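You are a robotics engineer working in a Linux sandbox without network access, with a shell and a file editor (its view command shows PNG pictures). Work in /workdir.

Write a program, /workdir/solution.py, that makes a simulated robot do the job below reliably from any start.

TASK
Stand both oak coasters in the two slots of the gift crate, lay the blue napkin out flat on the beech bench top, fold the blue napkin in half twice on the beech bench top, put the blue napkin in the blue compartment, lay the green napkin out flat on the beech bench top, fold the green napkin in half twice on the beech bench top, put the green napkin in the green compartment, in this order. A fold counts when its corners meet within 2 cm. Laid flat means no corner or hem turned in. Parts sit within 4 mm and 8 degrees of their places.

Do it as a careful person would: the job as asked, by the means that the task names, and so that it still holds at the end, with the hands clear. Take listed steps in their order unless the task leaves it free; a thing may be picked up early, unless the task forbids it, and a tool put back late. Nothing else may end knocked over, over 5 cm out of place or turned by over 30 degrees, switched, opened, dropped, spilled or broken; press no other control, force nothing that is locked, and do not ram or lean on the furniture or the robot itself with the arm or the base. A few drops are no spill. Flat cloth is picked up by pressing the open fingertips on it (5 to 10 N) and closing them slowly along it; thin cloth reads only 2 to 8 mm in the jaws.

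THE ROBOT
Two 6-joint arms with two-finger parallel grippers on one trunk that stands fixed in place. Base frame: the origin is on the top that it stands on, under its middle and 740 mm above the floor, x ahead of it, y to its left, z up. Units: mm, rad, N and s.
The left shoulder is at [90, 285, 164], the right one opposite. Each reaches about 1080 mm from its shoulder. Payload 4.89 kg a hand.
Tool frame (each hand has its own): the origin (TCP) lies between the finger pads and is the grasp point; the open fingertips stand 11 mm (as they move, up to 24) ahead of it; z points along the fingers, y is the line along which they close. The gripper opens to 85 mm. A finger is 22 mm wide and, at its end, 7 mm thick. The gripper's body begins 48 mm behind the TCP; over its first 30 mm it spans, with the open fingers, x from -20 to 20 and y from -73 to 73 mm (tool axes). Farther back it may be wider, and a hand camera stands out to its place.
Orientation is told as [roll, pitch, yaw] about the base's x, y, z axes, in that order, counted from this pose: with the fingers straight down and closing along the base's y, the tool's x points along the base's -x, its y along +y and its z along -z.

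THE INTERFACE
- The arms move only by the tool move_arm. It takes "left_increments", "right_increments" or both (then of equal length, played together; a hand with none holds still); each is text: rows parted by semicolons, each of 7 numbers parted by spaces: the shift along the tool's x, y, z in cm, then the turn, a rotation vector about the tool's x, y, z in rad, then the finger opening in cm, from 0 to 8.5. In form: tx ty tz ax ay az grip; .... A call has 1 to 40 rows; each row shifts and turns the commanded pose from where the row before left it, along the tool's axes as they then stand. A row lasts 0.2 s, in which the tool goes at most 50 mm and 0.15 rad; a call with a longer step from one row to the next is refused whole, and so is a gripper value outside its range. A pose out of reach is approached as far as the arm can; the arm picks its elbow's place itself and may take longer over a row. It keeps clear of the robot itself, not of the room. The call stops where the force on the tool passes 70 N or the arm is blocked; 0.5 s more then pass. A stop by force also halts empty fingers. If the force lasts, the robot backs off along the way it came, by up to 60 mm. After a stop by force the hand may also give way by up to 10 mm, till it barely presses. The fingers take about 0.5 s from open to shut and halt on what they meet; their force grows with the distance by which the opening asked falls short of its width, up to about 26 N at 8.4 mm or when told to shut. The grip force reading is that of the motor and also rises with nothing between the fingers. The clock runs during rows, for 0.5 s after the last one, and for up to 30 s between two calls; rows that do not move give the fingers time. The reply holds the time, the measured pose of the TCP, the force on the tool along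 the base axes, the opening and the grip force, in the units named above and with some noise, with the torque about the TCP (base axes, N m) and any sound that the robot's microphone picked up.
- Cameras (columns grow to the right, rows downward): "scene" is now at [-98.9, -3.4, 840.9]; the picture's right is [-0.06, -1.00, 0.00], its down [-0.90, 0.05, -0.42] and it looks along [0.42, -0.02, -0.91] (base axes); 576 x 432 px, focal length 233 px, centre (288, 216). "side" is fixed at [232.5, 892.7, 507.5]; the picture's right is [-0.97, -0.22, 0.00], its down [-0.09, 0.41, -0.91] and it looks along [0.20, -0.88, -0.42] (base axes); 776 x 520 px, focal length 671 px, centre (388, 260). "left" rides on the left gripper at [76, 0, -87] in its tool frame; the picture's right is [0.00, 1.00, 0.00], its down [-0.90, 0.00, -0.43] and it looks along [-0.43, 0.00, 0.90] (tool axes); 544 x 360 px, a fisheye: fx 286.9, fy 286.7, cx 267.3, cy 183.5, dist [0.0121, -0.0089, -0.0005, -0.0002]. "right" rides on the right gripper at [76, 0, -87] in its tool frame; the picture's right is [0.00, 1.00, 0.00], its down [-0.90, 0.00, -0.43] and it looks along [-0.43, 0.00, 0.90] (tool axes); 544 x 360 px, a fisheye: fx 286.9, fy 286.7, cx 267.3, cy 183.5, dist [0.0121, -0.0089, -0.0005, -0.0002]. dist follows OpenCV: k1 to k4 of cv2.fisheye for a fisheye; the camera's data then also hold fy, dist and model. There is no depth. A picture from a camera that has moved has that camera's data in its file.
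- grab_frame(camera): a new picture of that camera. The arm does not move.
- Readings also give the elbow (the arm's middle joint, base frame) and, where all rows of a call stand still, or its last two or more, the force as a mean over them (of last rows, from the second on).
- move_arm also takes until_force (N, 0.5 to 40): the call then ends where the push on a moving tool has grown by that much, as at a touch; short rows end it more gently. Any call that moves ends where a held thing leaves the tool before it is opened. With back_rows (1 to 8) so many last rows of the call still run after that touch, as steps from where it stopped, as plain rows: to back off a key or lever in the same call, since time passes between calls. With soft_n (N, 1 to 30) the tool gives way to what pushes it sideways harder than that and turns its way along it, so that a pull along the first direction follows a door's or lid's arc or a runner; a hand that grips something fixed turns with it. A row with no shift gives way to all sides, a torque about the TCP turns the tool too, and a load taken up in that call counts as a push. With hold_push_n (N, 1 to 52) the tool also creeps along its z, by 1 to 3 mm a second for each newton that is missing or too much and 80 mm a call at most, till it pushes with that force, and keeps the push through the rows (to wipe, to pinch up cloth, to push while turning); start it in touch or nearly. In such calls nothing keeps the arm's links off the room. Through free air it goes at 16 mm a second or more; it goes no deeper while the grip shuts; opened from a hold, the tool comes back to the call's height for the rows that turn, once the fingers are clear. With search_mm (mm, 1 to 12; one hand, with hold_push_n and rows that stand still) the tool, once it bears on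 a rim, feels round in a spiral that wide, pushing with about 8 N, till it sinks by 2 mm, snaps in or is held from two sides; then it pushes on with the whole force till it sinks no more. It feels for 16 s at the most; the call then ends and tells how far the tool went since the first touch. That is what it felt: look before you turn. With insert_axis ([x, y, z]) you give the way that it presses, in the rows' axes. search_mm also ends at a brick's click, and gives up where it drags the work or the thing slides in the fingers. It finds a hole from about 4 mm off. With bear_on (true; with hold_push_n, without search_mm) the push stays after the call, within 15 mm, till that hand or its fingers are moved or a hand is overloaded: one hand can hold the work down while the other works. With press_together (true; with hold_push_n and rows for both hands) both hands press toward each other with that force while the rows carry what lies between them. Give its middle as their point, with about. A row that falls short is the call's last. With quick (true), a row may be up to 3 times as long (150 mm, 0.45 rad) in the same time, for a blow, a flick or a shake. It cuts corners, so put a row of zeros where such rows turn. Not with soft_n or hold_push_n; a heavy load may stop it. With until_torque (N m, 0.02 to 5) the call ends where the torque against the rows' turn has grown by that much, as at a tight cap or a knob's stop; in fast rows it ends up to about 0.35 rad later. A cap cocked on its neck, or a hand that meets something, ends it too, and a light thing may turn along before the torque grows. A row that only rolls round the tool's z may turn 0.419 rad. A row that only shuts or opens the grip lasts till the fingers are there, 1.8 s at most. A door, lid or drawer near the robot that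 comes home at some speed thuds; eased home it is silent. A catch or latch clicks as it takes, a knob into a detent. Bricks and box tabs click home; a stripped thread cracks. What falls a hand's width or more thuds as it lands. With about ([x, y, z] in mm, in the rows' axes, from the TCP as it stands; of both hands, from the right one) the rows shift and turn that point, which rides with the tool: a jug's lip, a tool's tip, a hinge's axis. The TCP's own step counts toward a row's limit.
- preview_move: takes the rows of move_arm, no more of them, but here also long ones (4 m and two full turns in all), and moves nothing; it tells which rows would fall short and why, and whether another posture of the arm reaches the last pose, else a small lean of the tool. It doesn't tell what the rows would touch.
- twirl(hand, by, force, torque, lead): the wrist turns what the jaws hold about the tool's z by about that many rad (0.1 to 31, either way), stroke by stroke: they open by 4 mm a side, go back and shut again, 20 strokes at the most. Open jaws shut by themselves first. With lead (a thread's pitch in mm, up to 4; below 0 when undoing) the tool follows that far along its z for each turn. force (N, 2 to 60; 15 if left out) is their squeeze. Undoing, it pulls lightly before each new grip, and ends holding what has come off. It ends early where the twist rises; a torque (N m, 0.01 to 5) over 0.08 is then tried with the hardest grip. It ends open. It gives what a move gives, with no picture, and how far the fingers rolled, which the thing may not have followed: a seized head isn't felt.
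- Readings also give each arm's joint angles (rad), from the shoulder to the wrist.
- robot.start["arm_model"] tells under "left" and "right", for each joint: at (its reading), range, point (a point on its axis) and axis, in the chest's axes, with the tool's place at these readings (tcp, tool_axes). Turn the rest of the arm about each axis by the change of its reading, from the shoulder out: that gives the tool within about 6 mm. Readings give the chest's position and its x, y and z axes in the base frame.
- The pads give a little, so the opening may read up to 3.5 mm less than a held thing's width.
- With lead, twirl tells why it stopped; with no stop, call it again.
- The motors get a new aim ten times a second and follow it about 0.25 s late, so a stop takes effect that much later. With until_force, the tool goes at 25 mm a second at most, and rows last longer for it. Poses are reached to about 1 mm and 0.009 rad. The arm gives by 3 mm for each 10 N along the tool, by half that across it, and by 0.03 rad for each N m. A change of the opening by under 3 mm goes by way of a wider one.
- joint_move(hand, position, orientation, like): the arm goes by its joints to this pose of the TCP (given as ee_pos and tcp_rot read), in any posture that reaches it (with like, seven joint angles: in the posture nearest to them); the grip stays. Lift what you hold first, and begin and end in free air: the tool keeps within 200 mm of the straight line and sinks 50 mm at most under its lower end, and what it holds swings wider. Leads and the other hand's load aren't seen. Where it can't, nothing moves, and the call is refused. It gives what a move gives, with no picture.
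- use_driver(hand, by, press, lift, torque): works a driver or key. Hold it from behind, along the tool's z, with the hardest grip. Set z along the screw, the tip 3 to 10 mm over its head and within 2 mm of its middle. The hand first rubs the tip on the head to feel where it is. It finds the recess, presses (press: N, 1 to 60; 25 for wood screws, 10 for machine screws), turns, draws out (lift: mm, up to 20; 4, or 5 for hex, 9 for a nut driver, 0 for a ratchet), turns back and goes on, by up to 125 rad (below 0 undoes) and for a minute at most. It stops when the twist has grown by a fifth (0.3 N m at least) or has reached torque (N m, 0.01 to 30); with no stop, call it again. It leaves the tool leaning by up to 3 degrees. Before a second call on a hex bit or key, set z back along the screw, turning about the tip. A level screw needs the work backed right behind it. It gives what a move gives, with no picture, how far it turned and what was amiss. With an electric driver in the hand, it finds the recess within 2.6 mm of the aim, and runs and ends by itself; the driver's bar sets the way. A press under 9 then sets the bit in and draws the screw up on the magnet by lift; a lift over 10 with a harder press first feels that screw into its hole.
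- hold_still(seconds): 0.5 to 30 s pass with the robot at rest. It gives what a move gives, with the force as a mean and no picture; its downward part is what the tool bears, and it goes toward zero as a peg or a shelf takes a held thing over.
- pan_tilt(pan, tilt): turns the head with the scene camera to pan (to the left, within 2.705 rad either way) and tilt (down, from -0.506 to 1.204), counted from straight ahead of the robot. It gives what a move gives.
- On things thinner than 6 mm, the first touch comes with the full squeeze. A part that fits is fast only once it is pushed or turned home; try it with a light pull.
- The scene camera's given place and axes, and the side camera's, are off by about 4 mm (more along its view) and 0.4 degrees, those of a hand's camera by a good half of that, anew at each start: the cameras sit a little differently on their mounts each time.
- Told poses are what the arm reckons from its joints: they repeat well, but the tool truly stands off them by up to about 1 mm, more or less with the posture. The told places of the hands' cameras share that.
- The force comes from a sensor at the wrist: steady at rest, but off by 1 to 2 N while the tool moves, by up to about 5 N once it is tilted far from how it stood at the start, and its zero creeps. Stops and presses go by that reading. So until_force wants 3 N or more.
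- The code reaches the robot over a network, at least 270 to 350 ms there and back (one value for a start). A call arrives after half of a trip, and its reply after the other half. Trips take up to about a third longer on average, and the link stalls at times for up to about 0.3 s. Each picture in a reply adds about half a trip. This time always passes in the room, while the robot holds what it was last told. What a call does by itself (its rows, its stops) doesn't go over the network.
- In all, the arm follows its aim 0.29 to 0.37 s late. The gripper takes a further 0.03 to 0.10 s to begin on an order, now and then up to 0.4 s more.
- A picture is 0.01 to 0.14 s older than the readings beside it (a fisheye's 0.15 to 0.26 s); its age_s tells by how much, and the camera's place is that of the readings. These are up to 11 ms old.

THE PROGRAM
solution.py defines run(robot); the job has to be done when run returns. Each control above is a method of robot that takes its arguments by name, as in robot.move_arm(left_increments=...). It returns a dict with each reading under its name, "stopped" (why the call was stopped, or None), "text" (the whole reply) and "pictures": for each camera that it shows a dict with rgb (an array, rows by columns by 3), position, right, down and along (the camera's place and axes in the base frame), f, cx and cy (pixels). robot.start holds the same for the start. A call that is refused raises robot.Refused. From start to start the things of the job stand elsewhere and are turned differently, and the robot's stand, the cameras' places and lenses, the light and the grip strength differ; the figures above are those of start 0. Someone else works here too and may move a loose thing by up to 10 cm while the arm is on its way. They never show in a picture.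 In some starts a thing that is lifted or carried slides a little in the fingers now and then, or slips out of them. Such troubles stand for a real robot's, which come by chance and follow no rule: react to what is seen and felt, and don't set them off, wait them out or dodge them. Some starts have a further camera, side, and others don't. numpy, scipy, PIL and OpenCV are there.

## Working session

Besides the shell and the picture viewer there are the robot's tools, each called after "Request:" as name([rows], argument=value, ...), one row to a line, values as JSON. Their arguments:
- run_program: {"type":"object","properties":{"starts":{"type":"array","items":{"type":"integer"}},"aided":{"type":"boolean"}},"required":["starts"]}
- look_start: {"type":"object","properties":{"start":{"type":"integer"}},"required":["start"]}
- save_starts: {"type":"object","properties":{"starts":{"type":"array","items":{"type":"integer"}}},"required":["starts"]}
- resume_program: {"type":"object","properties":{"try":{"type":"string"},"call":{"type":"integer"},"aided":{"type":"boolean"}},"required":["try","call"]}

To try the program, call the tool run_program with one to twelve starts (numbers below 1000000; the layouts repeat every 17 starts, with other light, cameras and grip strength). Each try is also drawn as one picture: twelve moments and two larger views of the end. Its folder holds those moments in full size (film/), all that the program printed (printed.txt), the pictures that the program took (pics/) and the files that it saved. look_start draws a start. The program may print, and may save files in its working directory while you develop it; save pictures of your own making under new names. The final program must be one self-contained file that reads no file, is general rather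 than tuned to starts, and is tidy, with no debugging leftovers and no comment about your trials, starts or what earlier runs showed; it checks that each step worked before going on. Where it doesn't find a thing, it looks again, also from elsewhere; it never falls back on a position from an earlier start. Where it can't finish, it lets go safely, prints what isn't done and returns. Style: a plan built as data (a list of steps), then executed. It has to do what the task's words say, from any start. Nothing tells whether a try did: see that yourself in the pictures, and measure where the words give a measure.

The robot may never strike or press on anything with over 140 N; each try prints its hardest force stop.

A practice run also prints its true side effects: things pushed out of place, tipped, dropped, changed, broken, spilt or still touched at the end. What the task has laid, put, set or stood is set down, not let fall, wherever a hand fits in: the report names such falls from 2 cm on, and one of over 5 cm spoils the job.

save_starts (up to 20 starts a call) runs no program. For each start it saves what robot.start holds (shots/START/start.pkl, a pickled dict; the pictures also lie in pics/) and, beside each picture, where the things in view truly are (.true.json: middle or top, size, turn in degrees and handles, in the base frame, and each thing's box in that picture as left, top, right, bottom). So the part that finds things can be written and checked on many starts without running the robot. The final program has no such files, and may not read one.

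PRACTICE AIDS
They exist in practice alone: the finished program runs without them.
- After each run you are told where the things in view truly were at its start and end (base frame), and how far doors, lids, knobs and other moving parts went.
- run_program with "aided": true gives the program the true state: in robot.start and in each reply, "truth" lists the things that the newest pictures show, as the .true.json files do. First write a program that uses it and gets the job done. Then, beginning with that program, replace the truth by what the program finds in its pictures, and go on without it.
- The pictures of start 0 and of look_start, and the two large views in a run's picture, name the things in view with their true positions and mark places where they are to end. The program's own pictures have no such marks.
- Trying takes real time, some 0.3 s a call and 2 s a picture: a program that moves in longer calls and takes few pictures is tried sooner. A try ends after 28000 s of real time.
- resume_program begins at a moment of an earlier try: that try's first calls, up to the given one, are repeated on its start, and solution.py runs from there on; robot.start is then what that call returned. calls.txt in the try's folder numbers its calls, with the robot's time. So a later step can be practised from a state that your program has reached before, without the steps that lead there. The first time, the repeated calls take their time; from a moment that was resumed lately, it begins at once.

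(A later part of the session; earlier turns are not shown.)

```bash
cd /workdir; sed -n 290,350p src/napkin.py; cat src/bench.py src/motion.py
```

```text
            arms.park([OTHER[holder]])
            way = np.array([0.0, OUTWARD[holder]])
            grip = Grip(np.array([WORK_SPOT[0], 0.0]), -way, 0.0)
            arms.route({holder: arms.aim[holder].but(z=max(arms.aim[holder].pos[2], 380))},
                       {holder: fingers_at(grip, -140 * way, 355, 0)})
            arms.move(*[{holder: fingers_at(grip, way * y, z, 0)} for y, z in ((-120, 270), (120, 8))], step=20)
            self.release([holder], way)


# ---------------------------------------------------------------- the napkins

class Napkin:
    """One napkin on its way from a heap to its compartment."""

    def __init__(self, moves, colour):
        self.moves, self.bench, self.arms, self.colour = moves, moves.bench, moves.arms, colour
        self.side = "left" if COMPARTMENT_Y[colour] > 0 else "right"
        self.outline = None  # as last seen; None once it may have moved
        self.handled = False
        self.held_side = np.zeros(2)  # the side by which it was last laid down is a fold more often than a hem
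        self.hem_lays = 0  # since it was last shaken out
        self.stretches = self.strokes = 0  # since it was last laid down
        self.misses = []  # places where a pinch caught nothing

    def look_at(self, spot):
        """The patch of its colour that is nearest to a spot, seen from above that spot."""
        hand = "left" if spot[1] > -130 else "right"
        place = np.minimum(spot + [42, 0], [560, np.inf])
        place = ARM_BASE[hand] + unit(place - ARM_BASE[hand]) * max(length(place - ARM_BASE[hand]), 300)
        self.arms.route({hand: Pose([*place, 300], turned(0, 0.15), OPEN), OTHER[hand]: parked(OTHER[hand])})
        view = self.bench.look(hand)
        mask = colour_mask(view, self.colour, zoom=2)
        view.blank(mask, self.bench.compartment(self.colour), (COMPARTMENT + 4,) * 2, [RIM_TOP], zoom=2)
        found = [outline for outline in patches(view, mask, self.colour, 3.0)
                 if 60 < outline.middle[0] < 720 and abs(outline.middle[1] - self.bench.crate.middle[1]) < 600
                 and min(length(outline.middle - base) for base in ARM_BASE.values()) > 170]
        return max(found, key=lambda outline: outline.depth(spot), default=None)

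    def look_round(self, spot):
        for _ in range(3):
            outline = self.look_at(spot)
            if outline is None or length(outline.middle - spot) < 50:
                break
            spot = outline.middle
        return outline

    def find(self):
        beside = np.array([0, 280 * OUTWARD[self.side]])
        outline = self.look_round(WORK_SPOT if self.handled else self.bench.crate.at(beside))
        if outline is None:
            crate = self.bench.look_at_crate()
            outline = self.bench.contents(self.colour)
            for spot in (crate.at(beside), WORK_SPOT, crate.middle, crate.at(-beside)):
                outline = outline or self.look_round(spot)
        if outline is None:
            raise Trouble(f"the {self.colour} napkin is not to be seen")
        return outline

    def seen(self):
        if self.outline is None:
            COLOUR[0] = self.colour + " napkin"  #dev
from motion import *  #src
from sight import *  #src
# ---------------------------------------------------------------- the bench

FLOOR_POINTS = grid(*[np.linspace(-60, 60, 41)] * 2)


def hang_pose(holder, yaw=0.0):
    """Where a hand holds a napkin up for the other one."""
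    return Pose([345.0, 160.0 * OUTWARD[holder], 540.0], turned(yaw), 0)


def lookout(taker):
    """From where a hand looks at the napkin that the other one holds up."""
    yaw = halfway(taker).yaw(taker)
    return Pose([*(hang_pose(OTHER[taker]).pos[:2] - 175 * heading(yaw)), 315], turned(yaw, -1.15), OPEN)


class Bench:
    """What the cameras have told of the bench and the crate."""

    def __init__(self, arms):
        self.arms = arms
        self.camera_error = np.zeros(3)  # of the left hand's camera, in its tool's axes
        self.camera_checked = False
        self.crate = self.crate_view = None
        self.obstacles = []  # low things that the fingers keep off, each a place and half its size
        self.bare_floors = {}
        self.backdrops = {}

    def look(self, camera):
        view = View(self.arms.robot.grab_frame(camera=camera)["pictures"][camera])  #final
        view = snap(self.arms, camera)  #dev
        if camera == "left":
            view.pos -= self.arms.aim["left"].axes @ self.camera_error
        return view

    def search_crate(self):
        """The crate's rough place, as the head's camera sees it."""
        for pan in (None, 0.0, 0.5, -0.5):
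            if pan is not None:
                self.arms.route({hand: parked(hand).but(grip=self.arms.aim[hand].grip) for hand in HANDS})
                self.arms.robot.pan_tilt(pan=pan, tilt=1.15)
            crate = spot_crate(self.look("scene"), Place([400, 0], 0), 400, degrees_within(180, 6))
            log("spot", crate.middle, crate.yaw, crate.score)  #dev
            if crate.score > 1.0:
                return crate
        raise Trouble("the crate is not to be seen")

    def look_at_crate(self, turn=0.0):
        """Finds the crate's exact place from above, with the left hand."""
        self.crate = self.crate or self.search_crate()
        for _ in range(4):
            guess, yaw = self.crate, self.crate.yaw + turn
            above = Pose([*(guess.middle + 15 * heading(yaw)), 200], turned(yaw), self.arms.aim["left"].grip)
            aside = parked("right").but(by=[0, min(guess.middle[1], 0), 0])
            self.arms.route({"left": above, "right": aside})
            self.crate_view = self.look("left")
            rough = spot_crate(self.crate_view, guess, 130, degrees_within(30, 5))
            self.crate = measure_crate(self.crate_view, rough) if rough.score > 0.9 else self.search_crate()
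            log("crate", self.crate.middle, "%.1f deg, scores %.2f %.2f" % (np.degrees(self.crate.yaw), rough.score, self.crate.score), "true", truth(self.arms, "plywood gift crate"))  #dev
            if rough.score > 0.9 and length(self.crate.middle - guess.middle) < 20:
                return self.crate
        raise Trouble("the crate could not be measured")

    def check_camera(self):
        """Finds how far the left hand's camera is off: its error turns with the hand, the crate does not."""
        from_behind, from_before = self.look_at_crate(-np.pi), self.look_at_crate()
        error = (from_before.middle - from_behind.middle) / 2
        log("camera error", error)  #dev
        if length(error) < 12:
            self.camera_error = self.arms.aim["left"].axes.T @ np.r_[error, 0]
            self.camera_checked = True

    def note_backgrounds(self):
        """Takes the pictures against which a napkin shows up later: in its compartment and hanging in the air."""
        self.look_at_crate()
        self.bare_floors = {colour: self.floor_brightness(colour) for colour in COMPARTMENT_Y}
        for taker in HANDS:
            self.arms.route({OTHER[taker]: hang_pose(OTHER[taker]).but(grip=OPEN), taker: halfway(taker)},
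                            {taker: lookout(taker)})
            self.backdrops[taker] = self.look(taker)
            self.arms.route({taker: halfway(taker)})
        self.arms.route({hand: parked(hand) for hand in HANDS})

    def crate_colour(self, xs, ys):
        """The colour of a part of the crate's top in the last look at it."""
        colours = self.crate_view.sample(log_colours(self.crate_view), self.crate.at(grid(xs, ys)), RIM_TOP)
        return np.median(colours, axis=(0, 1))

    def compartment(self, colour):
        return Place(self.crate.at([0, COMPARTMENT_Y[colour]]), self.crate.yaw)

    def floor_brightness(self, colour):
        points = self.compartment(colour).at(FLOOR_POINTS)
        return self.crate_view.sample(log_colours(self.crate_view)[..., 0], points, FLOOR_TOP + 4)

    def contents(self, colour):
        """An outline for cloth that darkens a compartment's floor in the last look at the crate; None if it is bare."""
        if np.median(self.floor_brightness(colour) - self.bare_floors[colour]) > -0.1:
            return None
        corners = self.compartment(colour).at(np.array([[1, 1], [-1, 1], [-1, -1], [1, -1]]) * SIDE / 4)
        return Outline(np.vstack([np.linspace(a, b, 60) for a, b in sides(corners)]))

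    def has_room(self, hand, point, yaw, opening):
        """Whether an upright hand reaches down to a point, clear of the crate's walls and of the coasters."""
        frame = Place(point, yaw)
        fingers = frame.at(grid([-13, 13], np.linspace(-1, 1, 5) * (opening / 2 + 9)))
        body = frame.at([(-100, 0), (-76, -25), (-76, 25), (-50, 0), *grid([-20, 20], [-73, -36, 0, 36, 73]).reshape(-1, 2)])
        within = any(np.abs(self.compartment(colour).local(fingers)).max() < COMPARTMENT - 5 for colour in COMPARTMENT_Y)
        return (length(point - ARM_BASE[hand]) > 262 and 70 < point[0] < 660 and length(point) > 108
                and OUTWARD[hand] * point[1] > -25 - 0.8 * point[0] and abs(yaw - mid_yaw(hand, point)) < 2.9
                and (within or self.crate.clearance(fingers, CRATE) > 4)
                and self.crate.clearance(body, (52, 30)) > 0
                and all(place.clearance(fingers, half) > 0 for place, half in self.obstacles))
from geo import *  #src
# ---------------------------------------------------------------- moving the arms

HANDS = ("left", "right")
OUTWARD = {"left": 1.0, "right": -1.0}
OTHER = {"left": "right", "right": "left"}
ARM_BASE = {hand: np.array([60.0, 420.0 * OUTWARD[hand]]) for hand in HANDS}
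FINGERS_DOWN = np.diag([-1.0, 1.0, -1.0])
OPEN = 85.0
TIP = 24.0  # how far the shut fingertips stand ahead of the TCP


def turned(yaw=0.0, pitch=0.0, roll=0.0):
    """Tool axes for an orientation as the robot tells it."""
    return Rotation.from_euler("xyz", [roll, pitch, yaw]).as_matrix() @ FINGERS_DOWN


def turn_between(a, b):
    return Rotation.from_matrix(a.T @ b).as_rotvec()


def tip_ahead(opening):
    """How far the fingertips stand ahead of the TCP."""
    return np.sqrt(56.8 ** 2 - (opening / 2 - 5.4) ** 2) - 32.0


def mid_yaw(hand, pos):
    """The yaw at which the last wrist joint is in the middle of its range, with the tool upright at pos."""
    reach = np.asarray(pos)[:2] - ARM_BASE[hand]
    return bearing(reach) + OUTWARD[hand] * np.arcsin(min(127.0 / length(reach), 1.0))


def ramp(rows):
    """Parts of a way, for a move that speeds up and slows down and needs so many rows at full speed."""
    speeds = np.ones(int(np.ceil(rows)) + 1)
    speeds[[0, -1]] = 0.5
    return np.cumsum(speeds) / speeds.sum()


class Pose:
    """A tool pose with a finger opening."""

    def __init__(self, pos, axes, grip):
        self.pos, self.axes, self.grip = np.array(pos, float), axes, float(grip)

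    def but(self, by=0.0, z=None, axes=None, grip=None):
        new = Pose(self.pos + by, self.axes if axes is None else axes, self.grip if grip is None else grip)
        if z is not None:
            new.pos[2] = z
        return new

    def spun(self, angle):
        return self.but(axes=spin(angle) @ self.axes)

    def toward(self, other, part):
        turn = Rotation.from_rotvec(turn_between(self.axes, other.axes) * part).as_matrix()
        return Pose(self.pos + (other.pos - self.pos) * part, self.axes @ turn,
                    self.grip + (other.grip - self.grip) * part)

    def yaw(self, hand):
        """The yaw, unwrapped to lie within the range of that hand's wrist."""
        return nearest_angle(bearing(-self.axes[:, 0]), mid_yaw(hand, self.pos))

    def fingertips(self):
        return self.pos + self.axes[:, 2] * tip_ahead(self.grip)


def parked(hand):
    return Pose([330, 290 * OUTWARD[hand], 300], turned(-0.8 * OUTWARD[hand]), OPEN)


def halfway(hand):
    """A pose between an upright tool and one that looks across to the other hand."""
    return Pose([330, 150 * OUTWARD[hand], 310], turned(-1.08 * OUTWARD[hand], -0.5), OPEN)


def rows_text(start, poses):
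    rows = []
    for pose in poses:
        shift = start.axes.T @ (pose.pos - start.pos) / 10
        values = [*shift, *turn_between(start.axes, pose.axes), np.clip(pose.grip, 0, OPEN) / 10]
        rows.append(" ".join(f"{value:.5f}" for value in values))
        start = pose
    return ";".join(rows)


def straight_tracks(start, goals, step, turn):
    """Even rows from the start poses to the goals."""
    count = int(np.ceil(max(max(length(goal.pos - start[hand].pos) / step, 1e-6,
                                length(turn_between(start[hand].axes, goal.axes)) / turn)
                            for hand, goal in goals.items())))
    return {hand: [start[hand].toward(goal, (i + 1) / count) for i in range(count)] for hand, goal in goals.items()}


def gentle_tracks(start, goals, step, turn):
    """Rows that begin and end slowly and turn each wrist the way round that its range allows."""
    ways, count = {}, 2
    for hand, goal in goals.items():
        swing = goal.yaw(hand) - start[hand].yaw(hand)
        unswung = goal.spun(-swing)
        ways[hand] = (unswung, swing)
        angle = np.hypot(swing, length(turn_between(start[hand].axes, unswung.axes)))
        count = max(count, length(goal.pos - start[hand].pos) / step, angle / turn)
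    return {hand: [start[hand].toward(unswung, part).spun(swing * part) for part in ramp(count)]
            for hand, (unswung, swing) in ways.items()}


class Arms:
    """Both arms, moved by absolute poses. A leg is a dict that gives a pose for each hand that moves."""

    def __init__(self, robot):
        self.robot, self.reply = robot, robot.start
        self.aim = {hand: self.measured(hand) for hand in HANDS}
        self.holding = {}  # for each hand that holds something, the opening below which it has lost it

    def opening(self, hand):
        return self.reply[hand + "_opening"]

    def measured(self, hand):
        roll, pitch, yaw = self.reply[hand + "_tcp_rot"]
        return Pose(self.reply[hand + "_ee_pos"], turned(yaw, pitch, roll), min(self.opening(hand), OPEN))

    def play(self, tracks, **options):
        """Sends one pose a row for each hand named; tells whether a touch that was watched for ended it."""
        count = len(next(iter(tracks.values())))
        for first in range(0, count, 40):
            part = {hand: track[first:first + 40] for hand, track in tracks.items()}
            texts = {hand + "_increments": rows_text(self.aim[hand], part[hand]) for hand in part}
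            self.reply = self.robot.move_arm(**texts, **options)
            stop = self.reply["stopped"]
            for hand in part:
                aim, now = part[hand][-1], self.measured(hand)
                astray = length(now.pos - aim.pos) > 8 or length(turn_between(now.axes, aim.axes)) > 0.05
                if astray and not stop and "hold_push_n" not in options: log("ASTRAY", hand, aim.pos, now.pos, self.reply["text"][:200])  #dev
                self.aim[hand] = now.but(grip=aim.grip) if stop or astray or "hold_push_n" in options else aim
            if stop and "until_force" not in options: log("STOP", stop)  #dev
            self.check_holds()
            if stop and "left the tool" in stop:
                done = first + int(re.search(r"\d+|$", stop).group() or 1)
                rest = [{hand: track[i] for hand, track in tracks.items()} for i in range(done, count)]
                return bool(rest) and self.move(*rest, **options)
            if stop and "until_force" not in options:
                raise Trouble(stop)
            if stop:
                return True
        return False

    def check_holds(self):
        lost = [hand for hand, least in self.holding.items() if self.opening(hand) < least]
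        for hand in lost:
            del self.holding[hand]
        if lost:
            raise Trouble(f"the {lost[0]} hand lost its hold")

    def follow(self, legs, make_tracks, step, turn, options):
        hands = [hand for hand in HANDS if any(hand in leg for leg in legs)]
        last, tracks = dict(self.aim), {hand: [] for hand in hands}
        for leg in legs:
            part = make_tracks(last, {hand: leg.get(hand, last[hand]) for hand in hands}, step, turn)
            for hand in hands:
                tracks[hand] += part[hand]
                last[hand] = part[hand][-1]
        return self.play(tracks, **options)

    def move(self, *legs, step=45.0, turn=0.14, **options):
        """Goes through the legs at an even pace of at most step mm a row."""
        return self.follow(legs, straight_tracks, step, turn, options)

    def route(self, *legs, step=45.0, turn=0.14, **options):
        """Goes through the legs and slows down at the end of each."""
        return self.follow(legs, gentle_tracks, step, turn, options)

    def park(self, hands=HANDS):
        """Opens these hands a little, lifts them clear and takes them aside."""
        eased = {hand: self.aim[hand].but(grip=max(self.opening(hand), 18)) for hand in hands}
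        lifted = {hand: pose.but(z=max(pose.pos[2], 220)) for hand, pose in eased.items()}
        upright = {hand: halfway(hand) for hand in hands if self.aim[hand].axes[2, 2] > -0.8}
        self.route(eased, lifted, upright, {hand: parked(hand) for hand in hands})
```

```bash
cd /workdir; cat src/geo.py src/sight.py src/coasters.py
```

```text
"""Packs the gift crate: two coasters into its slots, two napkins laid out, folded twice and put away.

Lengths are in mm and angles in rad, in the robot's base frame.
"""
import re
from collections import namedtuple
from functools import partial

import cv2
import numpy as np
from scipy import ndimage
from scipy.spatial.transform import Rotation

SIDE = 250.0  # of a napkin
CRATE = np.array([90.0, 198.0])  # half its length and width
COMPARTMENT = 84.0  # half its side
COMPARTMENT_Y = {"green": 108.0, "blue": -108.0}
SLOT_Y = 12.25
RIM_TOP, FLOOR_TOP = 36.0, 6.0
COASTER_TOP = 98.0  # as it stands in its holder
WORK_SPOT = np.array([230.0, 0.0])  # the stretch of bench before the crate that both hands reach
UP = np.array([0.0, 0.0, 1.0])


class Trouble(Exception):
    """A step did not go as planned."""


# ---------------------------------------------------------------- geometry

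def length(v):
    return float(np.linalg.norm(v))


def unit(v):
    return v / max(length(v), 1e-9)


def heading(angle):
    return np.array([np.cos(angle), np.sin(angle)])


def bearing(v):
    return float(np.arctan2(v[1], v[0]))


def left_of(v):
    return np.array([-v[1], v[0]])


def cross(a, b):
    return a[..., 0] * b[..., 1] - a[..., 1] * b[..., 0]


def nearest_angle(angle, middle, period=2 * np.pi):
    return (angle - middle + period / 2) % period - period / 2 + middle


def spin(angle):
    return Rotation.from_euler("z", angle).as_matrix()


def degrees_within(most, step):
    return np.radians(np.arange(-most, most + step / 2, step))


def grid(*marks):
    return np.stack(np.meshgrid(*marks, indexing="ij"), -1)


def meeting(a, u, b, v):
    """Where the line through a along u meets that through b along v."""
    return a + u * cross(b - a, v) / (cross(u, v) or 1e-9)


def fit_line(points):
    """A point on the best line, its direction from the first point to the last, and the scatter about it."""
    middle = points.mean(0)
    _, spread, axes = np.linalg.svd(points - middle, full_matrices=False)
    return middle, axes[0] * np.sign(axes[0] @ (points[-1] - points[0]) + 1e-9), spread[-1] / np.sqrt(len(points))


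def sides(corners):
    return list(zip(corners, np.roll(corners, -1, 0)))


def side_lengths(corners):
    return np.array([length(b - a) for a, b in sides(corners)])


def facing(corners, way):
    """The corners in an order that begins with the two of the side that faces that way."""
    return np.roll(corners, -int(np.argmax([(a + b) @ way for a, b in sides(corners)])), 0)


class Place:
    """A middle and a turn on the bench; score tells how well a picture bore it out."""

    def __init__(self, middle, yaw, score=0.0):
        self.middle, self.yaw, self.score = np.array(middle, float), float(yaw), score
        self.axes = np.array([heading(yaw), left_of(heading(yaw))])

    def at(self, points):
        return self.middle + np.asarray(points, float) @ self.axes

    def local(self, points):
        return (np.asarray(points, float) - self.middle) @ self.axes.T

    def clearance(self, points, half):
        """How far the nearest of the points stays outside a box that is centred here."""
        return (np.abs(self.local(points)) - half).max(-1).min()


class View:
    """A picture with its camera's place and lens."""

    def __init__(self, picture):
        self.rgb = np.ascontiguousarray(picture["rgb"])
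        self.pos = np.array(picture["position"], float)
        u, _, vt = np.linalg.svd(np.array([picture["right"], picture["down"], picture["along"]], float))
        self.axes = u @ vt
        self.f = np.array([picture["f"], picture.get("fy", picture["f"])], float)
        self.c = np.array([picture["cx"], picture["cy"]], float)
        self.dist = np.array(picture["dist"], float) if picture.get("model") == "fisheye" else None

    def bend(self, theta):
        t2, k = theta * theta, self.dist
        return theta * (1 + t2 * (k[0] + t2 * (k[1] + t2 * (k[2] + t2 * k[3]))))

    def project(self, points):
        q = (np.asarray(points, float) - self.pos) @ self.axes.T
        if self.dist is None:
            xy = q[..., :2] / np.maximum(q[..., 2:], 1e-3)
        else:
            r = np.maximum(np.linalg.norm(q[..., :2], axis=-1, keepdims=True), 1e-9)
            xy = q[..., :2] / r * self.bend(np.minimum(np.arctan2(r, q[..., 2:]), 1.5))
        return xy * self.f + self.c

    def rays(self, pixels):
        xy = (np.asarray(pixels, float) - self.c) / self.f
        if self.dist is None:
            d = np.concatenate([xy, np.ones_like(xy[..., :1])], -1)
        else:
            r = np.maximum(np.linalg.norm(xy, axis=-1, keepdims=True), 1e-9)
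            theta = r.copy()
            for _ in range(6):
                theta += r - self.bend(theta)
            d = np.concatenate([xy / r * np.sin(theta), np.cos(theta)], -1)
        d = d @ self.axes
        return d / np.linalg.norm(d, axis=-1, keepdims=True)

    def on_level(self, pixels, z):
        """The points of the level z that these pixels show."""
        d = self.rays(pixels)
        return (self.pos + d * ((z - self.pos[2]) / np.minimum(d[..., 2:], -1e-3)))[..., :2]

    def pixels(self, points, z):
        return self.project(np.concatenate([points, np.full_like(points[..., :1], z)], -1))

    def sample(self, image, points, z):
        """An image's values at a grid of points on the level z; zero where the camera does not see them."""
        return cv2.remap(image, self.pixels(points, z).astype(np.float32), None, cv2.INTER_LINEAR)

    def blank(self, image, place, half, levels, zoom=1):
        """Clears the part of an image, enlarged by zoom, that shows a box."""
        points = place.at(grid(*[np.linspace(-h, h, 9) for h in half]).reshape(-1, 2))
        pixels = np.concatenate([self.pixels(points, z) for z in levels])
        cv2.fillConvexPoly(image, cv2.convexHull(np.round(pixels * zoom).astype(np.int32)), 0)
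from geo import *  #src
# ---------------------------------------------------------------- seeing cloth

def log_colours(view):
    """Brightness, redness and blueness as logarithms, counted from those of the bench."""
    r, g, b = cv2.split(np.log(cv2.GaussianBlur(view.rgb.astype(np.float32), (0, 0), 0.6) + 4))
    colours = np.dstack([g, r - g, b - g])
    wood = colours[(r - b > 0.35) & (r - b < 1.0) & (r - g > 0.1) & (r - g < 0.36) & (g > np.percentile(g, 40))]
    return colours - np.median(wood if len(wood) > 500 else colours.reshape(-1, 3), axis=0)


def colour_mask(view, colour, zoom=1):
    """Where a picture, enlarged by zoom, shows blue or green."""
    smooth = cv2.GaussianBlur(view.rgb.astype(np.float32), (0, 0), 0.7)
    r, g, b = cv2.split(cv2.resize(smooth, None, fx=zoom, fy=zoom, interpolation=cv2.INTER_LINEAR))
    if colour == "blue":
        mask = (b > 1.1 * r + 4) & (b > 1.03 * g + 2)
    else:
        mask = (g > r + 2) & (g > 1.12 * b + 3)
    return cv2.morphologyEx(mask.astype(np.uint8), cv2.MORPH_OPEN, np.ones((3, 3), np.uint8))


def contours_of(mask):
    contours, _ = cv2.findContours(mask, cv2.RETR_EXTERNAL, cv2.CHAIN_APPROX_NONE)
    return [contour for contour in contours if len(contour) > 40]


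# A convex corner of an outline; doubt is near 0 for a crisp right angle.
Corner = namedtuple("Corner", "index tip inward doubt")


class Outline:
    """The edge of a cloth on the bench, counter-clockwise in steps of 2 mm."""

    def __init__(self, points):
        if cross(points, np.roll(points, -1, 0)).sum() < 0:
            points = points[::-1]
        for _ in range(2):
            points = (np.roll(points, 1, 0) + points + np.roll(points, -1, 0)) / 3
        ring = np.vstack([points, points[:1]])
        way = np.r_[0, np.cumsum(np.linalg.norm(np.diff(ring, axis=0), axis=1))]
        marks = np.arange(0, way[-1], 2.0)
        self.points = np.stack([np.interp(marks, way, ring[:, k]) for k in range(2)], 1)
        self.polygon = self.points.astype(np.float32)
        moments = cv2.moments(self.polygon)
        self.area = moments["m00"]
        self.middle = np.array([moments["m10"], moments["m01"]]) / max(self.area, 1e-9)

    def stretch(self, first, last):
        count = len(self.points)
        return self.points[(first + np.arange((last - first) % count + 1)) % count]

    def depth(self, point):
        """How far a point lies inside (negative: outside)."""
        return cv2.pointPolygonTest(self.polygon, (float(point[0]), float(point[1])), True)

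    def box(self):
        """The corners, counter-clockwise, of the smallest rectangle round it."""
        corners = cv2.boxPoints(cv2.minAreaRect(self.polygon)).astype(float)
        return corners if cross(corners[1] - corners[0], corners[2] - corners[1]) > 0 else corners[::-1]

    def quad(self):
        """The corners, counter-clockwise, where lines through its four sides meet."""
        corners = self.box()
        for _ in range(2):
            lines = []
            for a, b in sides(corners):
                along, off = (self.points - a) @ (b - a) / length(b - a) ** 2, cross(unit(b - a), self.points - a)
                side = (along > 0.14) & (along < 0.86) & (off < 35)
                if side.sum() < 8:
                    return self.box()
                lines.append(fit_line(self.points[side])[:2])
            corners = np.array([meeting(*lines[k - 1], *lines[k]) for k in range(4)])
        return corners

    def tips(self):
        """The corners of its quad, each moved to where the edges beside it truly run."""
        corners, found = self.quad(), []
        for before, corner, after in zip(np.roll(corners, 1, 0), corners, np.roll(corners, -1, 0)):
            ways = np.array([unit(before - corner), unit(after - corner)])
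            local = ((self.points - corner) @ np.linalg.pinv(ways)).T
            beside = [off[(along > 8) & (along < 32) & (np.abs(off) < 13)] for off, along in (local, local[::-1])]
            found.append(corner + [np.median(offs) if len(offs) else 0.0 for offs in beside] @ ways)
        return np.array(found)

    def dents(self, corners):
        """For each side of a quad, how far the cloth falls short of it at the worst, its corners included."""
        return np.array([max(-self.depth(point) for point in np.linspace(a, b, 15)) for a, b in sides(corners)])

    def corners(self):
        p = self.points
        back, on = np.roll(p, 9, 0) - p, np.roll(p, -9, 0) - p
        angles = np.arctan2(cross(on, back), (on * back).sum(1)) % (2 * np.pi)
        sharpest = angles <= ndimage.minimum_filter1d(angles, 17, mode="wrap")
        found = []
        for i in np.nonzero(sharpest & (angles < np.radians(145)))[0]:
            a, u, rough_a = fit_line(self.stretch(i - 16, i - 3)[::-1])
            b, v, rough_b = fit_line(self.stretch(i + 3, i + 16))
            if abs(cross(u, v)) > 0.2:
                meet = meeting(a, u, b, v)
                blunt = np.linalg.norm(self.stretch(i - 4, i + 4) - meet, axis=1).min()
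                skew = abs(np.degrees(np.arccos(u @ v)) - 88)
                doubt = skew / 12 + (max(blunt - 2, 0) + 2 * (rough_a + rough_b)) / 2.5
                found.append(Corner(i, meet if blunt < 6 else p[i], unit(u + v), doubt))
        return found

    def hems(self):
        """Stretches from corner to corner that may be a whole hem, each with the doubt that it is one."""
        corners, found = self.corners(), []
        for a in corners:
            for b in corners:
                span = length(b.tip - a.tip)
                if SIDE - 55 < span < SIDE + 13:
                    bow = np.abs(cross(unit(b.tip - a.tip), self.stretch(a.index, b.index) - a.tip)).max()
                    better, worse = sorted([a.doubt, b.doubt])
                    found.append((better + min(worse, 6) / 2 + bow / 8 + max(SIDE - 5 - span, 0) / 15, a.tip, b.tip))
        return found


def patches(view, mask, colour, z):
    """Outlines of the parts of a colour mask, at twice the picture's size, that lie at height z; teal is not blue."""
    blueness, found = log_colours(view)[..., 2], []
    for contour in contours_of(mask):
        filled = cv2.drawContours(np.zeros_like(mask), [contour], 0, 1, -1)[::2, ::2] > 0
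        points = view.on_level((contour[:, 0] - 0.5) / 2, z)
        if filled.any() and np.abs(points).max() < 1200 and (colour != "blue" or np.median(blueness[filled]) > 0.41):
            found.append(Outline(points))
    return [outline for outline in found if outline.area > 2500]


def silhouette(view, backdrop, colour):
    """Where a hanging napkin may be: its colour, or, as grazing light bleaches it, a change from the backdrop."""
    rows, columns = np.indices(view.rgb.shape[:2])
    source = backdrop.project(view.pos + 1500 * view.rays(np.stack([columns, rows], -1))).astype(np.float32)
    before = cv2.remap(backdrop.rgb, source, None, cv2.INTER_LINEAR, borderMode=cv2.BORDER_REPLICATE)
    before, now = (np.log(cv2.GaussianBlur(rgb.astype(np.float32), (0, 0), 0.7) + 12) for rgb in (before, view.rgb))
    coloured = colour_mask(view, colour) > 0
    now -= np.median((now - before)[~coloured & (before.max(-1) < np.log(250))], axis=0)
    near = np.ones((3, 3), np.uint8)
    change = np.maximum(cv2.erode(before, near) - now, now - cv2.dilate(before, near)).max(-1)
    changed = (change > 0.16) & (ndimage.distance_transform_edt(~coloured) < 45)
    mask = cv2.morphologyEx((changed | coloured).astype(np.uint8), cv2.MORPH_CLOSE, np.ones((5, 7), np.uint8))
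    return cv2.dilate(mask, np.ones((3, 9), np.uint8))


def carve(shots):
    """The points that all silhouettes allow, counted from the hold and in axes that turn with the holding hand."""
    span = np.arange(-135.0, 136.0, 3.0)
    cells = grid(span, span, -np.arange(90.0, 360.0, 3.0))
    points = cells.reshape(-1, 3)
    left = np.arange(len(points))
    for view, mask, hold, yaw in shots:
        pixels = np.round(view.project(hold + points[left] @ spin(yaw).T)).astype(int)
        pixels = np.clip(pixels, 0, np.array(mask.shape[::-1]) - 1)
        left = left[mask[pixels[:, 1], pixels[:, 0]] > 0]
    solid = np.zeros(len(points), bool)
    solid[left] = True
    labels, count = ndimage.label(solid.reshape(cells.shape[:3]), np.ones((3, 3, 3)))
    return points[labels.ravel() == 1 + np.bincount(labels.ravel())[1:].argmax()] if count else points[:0]


# ---------------------------------------------------------------- seeing the crate and the coasters

def mirrored(*boxes):
    """Boxes (x, y, length, width, weight) together with their mirror images in both axes."""
    return [(sx * x, sy * y, *rest) for x, y, *rest in boxes for sx in (1, -1) for sy in (1, -1)]


FLOOR_PATTERN = [box for colour, own in (("green", np.array([1, 0])), ("blue", np.array([0, 1]))) for box in (
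    (0, COMPARTMENT_Y[colour], 150, 150, own / 150 ** 2), (0, COMPARTMENT_Y[colour], 220, 216, -own / 220 ** 2 / 2))]
BLOCK_PATTERN = mirrored((65.5, SLOT_Y, 37, 11.7, 1 / 1200), (65.5, SLOT_Y, 47, 21.7, -1 / 2830),
                         (87, 110, 6, 160, -1 / 4800), (87, 110, 14, 160, 1 / 11200))
EDGE_PATTERN = [(-2.5, 0, 86, 10, 1.6 / 860), (-2.5, 0, 98, 22, -0.6 / 860)]  # its far chamfer is out of sight


def draw_pattern(boxes, half, cell):
    """The sum of weighted boxes as an array that is centred on the origin."""
    marks = [np.arange(-n, n + 1) * cell for n in np.ceil(half / cell)]
    pattern = 0.0
    for x, y, long, wide, weight in boxes:
        cover = [np.clip((size / 2 - np.abs(m - mid)) / cell + 0.5, 0, 1)
                 for m, mid, size in zip(marks, (x, y), (long, wide))]
        pattern = pattern + np.outer(*cover)[..., None] * np.atleast_1d(weight) * cell ** 2
    return pattern.astype(np.float32)


def peak(values, index):
    """The place of a maximum between samples."""
    if not 0 < index < len(values) - 1:
        return float(index)
    before, top, after = values[index - 1:index + 2]
    return index + 0.5 * (before - after) / min(before - 2 * top + after, -1e-9)


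def match(view, image, boxes, z, guess, reach, turns, cell):
    """The place near a guess at which a pattern of boxes at height z fits an image best."""
    half = np.max([(abs(x) + long / 2, abs(y) + wide / 2) for x, y, long, wide, _ in boxes], axis=0)
    pattern = draw_pattern(boxes, half, cell)
    steps = np.ceil(np.broadcast_to(reach, 2) / cell)
    points = grid(*[np.arange(-n, n + 1) * cell for n in np.ceil(half / cell) + steps])
    found = []
    for turn in turns:
        frame = Place(guess.middle, guess.yaw + turn)
        scores = cv2.matchTemplate(view.sample(image, frame.at(points), z), pattern, cv2.TM_CCORR)
        i, j = np.unravel_index(scores.argmax(), scores.shape)
        shift = (np.array([peak(scores[:, j], i), peak(scores[i], j)]) - steps) * cell
        found.append(Place(frame.at(shift), frame.yaw, float(scores[i, j])))
    scores = np.array([place.score for place in found])
    best = found[scores.argmax()]
    turn = np.interp(peak(scores, scores.argmax()), range(len(turns)), turns)
    return Place(best.middle, guess.yaw + turn, best.score)


def spot_crate(view, guess, reach, turns):
    """The crate's rough place, by the colours of its two compartments."""
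    floors = np.dstack([colour_mask(view, colour) for colour in ("green", "blue")]).astype(np.float32)
    return match(view, floors, FLOOR_PATTERN, (RIM_TOP + FLOOR_TOP) / 2, guess, reach, turns, 5.0)


def measure_crate(view, guess):
    """The crate's exact place, by the pale blocks at the ends of its slots and by its dark rim."""
    brightness = np.clip(log_colours(view)[..., 0], -0.9, 0.0)
    rough = match(view, brightness, BLOCK_PATTERN, RIM_TOP, guess, (25, 11), degrees_within(9, 1.5), 1.5)
    return match(view, brightness, BLOCK_PATTERN, RIM_TOP, rough, 3, degrees_within(1.2, 0.4), 0.5)


def find_edge(view, likeness, guess, reach, turns):
    """The top edge of an upright coaster, given how much each pixel looks like it."""
    rough = match(view, likeness, EDGE_PATTERN, COASTER_TOP, guess, reach, turns, 2.5)
    return match(view, likeness, EDGE_PATTERN, COASTER_TOP, rough, 6, degrees_within(6, 1.5), 0.8)
from bench import *  #src
# ---------------------------------------------------------------- the coasters

GRASP_Z, CARRY_Z = COASTER_TOP - 2, 200.0
SEATED_BELOW = 107.0  # height of the TCP; a coaster that rests on the crate's rim holds it near 124
SHIFTS = sorted(grid([0, 3, -3, 6, -6], [0, 1.3, -1.3, 2.6, -2.6]).reshape(-1, 2),
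                key=lambda shift: length(shift / [3.2, 1.3]))[:15]


class Coasters:
    """Takes the coasters from their holder and stands them in the slots, with the left hand."""

    def __init__(self, bench):
        self.bench, self.arms = bench, bench.arms
        self.edge_colour = None
        self.taken_from = None  # where the coaster in the hand stood

    def stands_in(self, slot):
        """Whether a coaster hides the pale block at the far end of a slot."""
        self.bench.look_at_crate()
        say(self.arms, "slots", "oak coaster", [])  #dev
        return self.bench.crate_colour(np.arange(52.0, 66.0), slot + np.arange(-3.0, 4.0))[0] < -0.45

    def look_for(self, guess, reach, turns):
        view = self.bench.look("left")
        offs = (log_colours(view) - self.edge_colour) / [0.35, 0.075, 0.2]
        likeness = np.exp(-0.5 * (offs ** 2).sum(-1)).astype(np.float32)
        view.blank(likeness, self.bench.crate, CRATE + 6, [0, RIM_TOP])
        view.blank(likeness, self.bench.crate, (52, 24), [RIM_TOP, COASTER_TOP + 4])
        edge = find_edge(view, likeness, guess, reach, turns)
        log("edge", edge.middle, "%.1f deg, score %.2f" % (np.degrees(edge.yaw), edge.score), "true", truth(self.arms, "oak coaster"))  #dev
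        return edge if edge.score > 0.3 else None

    def look_closely(self, edge):
        """Follows a coaster until a look from just above finds it where it is expected."""
        for _ in range(4):
            yaw = nearest_angle(edge.yaw, 0, np.pi)
            place = np.minimum(edge.middle + 22 * heading(yaw), [665, np.inf])
            self.arms.route({"left": Pose([*place, 165], turned(yaw), 60)})
            guess = Place(edge.middle, yaw)
            edge = self.look_for(guess, 16, degrees_within(15, 5)) or self.look_for(guess, 120, degrees_within(45, 5))
            if edge is None or length(edge.middle - guess.middle) < 12:
                return edge
        return None

    def find(self):
        """A coaster that stands outside the crate."""
        y = self.bench.crate.middle[1]
        for spot in ((500, y + 450), (480, y + 300), (380, y + 400), (500, y + 550), (330, y + 100)):
            self.arms.route({"left": Pose([spot[0] + 20, spot[1] - 20, 300], turned(0, 0.3), OPEN)})
            edge = self.look_for(Place(spot, 0), 200, degrees_within(90, 6))
            edge = edge and self.look_closely(edge)
            if edge:
                return edge
        raise Trouble("no upright coaster is to be seen outside the crate")

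    def take(self):
        arms, edge = self.arms, self.find()
        grasp = Pose([*edge.middle, GRASP_Z], turned(edge.yaw), 36)
        arms.route({"left": grasp.but(z=135)})
        if arms.move({"left": grasp}, step=5, until_force=6):
            raise Trouble("a finger met something beside the coaster")
        arms.move({"left": grasp.but(grip=0)})
        say(arms, "grasp", "oak coaster", ["left"])  #dev
        if not 6 < arms.opening("left") < 14:
            raise Trouble("the fingers did not shut on a coaster")
        arms.holding["left"], self.taken_from = 5.0, edge
        self.bench.obstacles.append((edge, (58, 30)))
        arms.move({"left": grasp.but(z=125, grip=0)}, step=8)
        arms.route({"left": grasp.but(z=CARRY_Z, grip=0)}, step=30)

    def lower_into(self, slot):
        """Feels for a slot with the held coaster and lets go once it is seated."""
        arms = self.arms
        for shift in SHIFTS:
            over = Pose([*slot.at(shift), arms.aim["left"].pos[2]], turned(slot.yaw), 0)
            arms.move({"left": over}, step=20)
            arms.move({"left": over.but(z=88)}, step=4, until_force=6)
            say(arms, "lowered %s" % shift, "oak coaster", ["left"])  #dev
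            reached = arms.aim["left"]
            if reached.pos[2] < SEATED_BELOW:
                self.let_go()
                return True
            arms.move({"left": reached.but(z=max(reached.pos[2], 124) + 5)}, step=10)
        arms.route({"left": arms.aim["left"].but(z=CARRY_Z)})
        return False

    def let_go(self):
        self.arms.holding.clear()
        self.taken_from, loose = None, self.arms.aim["left"].but(grip=17)
        self.arms.move({"left": loose})
        self.arms.move({"left": loose.but(z=145)}, step=12)
        self.arms.route({"left": loose.but(z=CARRY_Z, grip=OPEN)})

    def put_back(self):
        """Returns a coaster that is still in the hand to its holder."""
        if self.taken_from and self.arms.holding:
            self.arms.route({"left": self.arms.aim["left"].but(z=CARRY_Z)},
                            {"left": Pose([*self.taken_from.middle, CARRY_Z], turned(self.taken_from.yaw), 0)})
            if not self.lower_into(self.taken_from):
                self.arms.move({"left": self.arms.aim["left"].but(z=88)}, step=4, until_force=6)
                self.let_go()
        self.taken_from = None

    def stand(self, slot):
        middle_wall = self.bench.crate_colour(np.arange(-80.0, 80.0), np.arange(-2.0, 3.0))
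        if self.edge_colour is None:
            self.edge_colour = middle_wall + [0.14, -0.07, 0.12]
        self.take()
        for _ in range(2):
            crate = self.bench.look_at_crate()
            if self.lower_into(Place(crate.at([0, slot]), crate.yaw)):
                return
        raise Trouble("the coaster does not go into its slot")
```

```bash
cd /workdir; cat exp/e51.py; ls tools
```

```text
def run(robot):
    st = start_no(); robot = Counting(robot); k = st % 6
    arms = Arms(robot); bench = Bench(arms); moves = ClothMoves(bench)
    grips = {"left": Grip(np.array([140., 45]), heading(0), -np.pi / 2, np.array([0, 0.12])), "right": Grip(np.array([140., -37]), heading(0), np.pi / 2, np.array([0, -0.22]))}
    if k == 2: grips = {"left": Grip(np.array([125., 60]), heading(np.pi / 2), 0), "right": Grip(np.array([330., 60]), heading(np.pi / 2), 0)}
    opening = 39.0 if k == 1 else 40.0
    def at(height, gap=opening, slide=1.0): return {h: fingers_at(g, g.inward * slide * (opening - gap) / 2, height, gap) for h, g in grips.items()}
    t0 = [0]
    def rep(tag):
        r = arms.reply
        log(k, tag, "dt %.1f" % (r["t"] - t0[0]), *["| z%.1f o%.1f f%.0f" % (r[h + "_ee_pos"][2], r[h + "_opening"], r[h + "_wrist_force"][2]) for h in HANDS]); t0[0] = r["t"]
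    arms.route({h: parked(h) for h in HANDS}, at(125), at(18))
    for _ in range(7):
        try:
            arms.move(at(18), step=8); arms.move(at(3), step=8); t0[0] = arms.reply["t"]
            if k < 3: moves.press_through([at(3, g) for g in [opening] * 7 + list(np.linspace(opening, 0, 9)) + [0, 0]], 8)
            if k == 3:
                moves.press_through([at(3, g) for g in [opening] * 7 + [34, 28, 22, 16]], 8); rep("half")
                level = {h: arms.aim[h].pos[2] - at(3, 16)[h].pos[2] - 0.5 for h in HANDS}
                arms.move(*[{h: p.but(by=level[h] * UP) for h, p in at(3, g).items()} for g in (0, 0)])
            if k == 4: moves.press_through([at(3, g) for g in [opening] * 7 + [30, 20, 0, 0, 0]], 8)
            if k == 5: moves.press_through([at(3, g) for g in [opening] * 7 + list(np.linspace(opening, 0, 13)) + [0, 0]], 8)
            rep("end")
        except Trouble as e: rep("STOPPED")
        arms.move({h: arms.aim[h].but(by=14 * UP) for h in HANDS}, step=8)
    arms.move(at(40), step=8)
after.py
brief.py
build.py
camerr.py
carvetest.py
cases.py
changes.py
cornerview.py
crop.py
dry.py
dry2.py
dry3.py
flat.py
flat.sh
floors.py
hemtest.py
land.py
land2.py
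lays.py
looks.py
miderr.py
miderr2.py
mont.py
packets.py
rel.py
rigidtest.py
scans.py
scanview.py
shear.py
slid.py
summ.py
tops.py
verdicts.py
```

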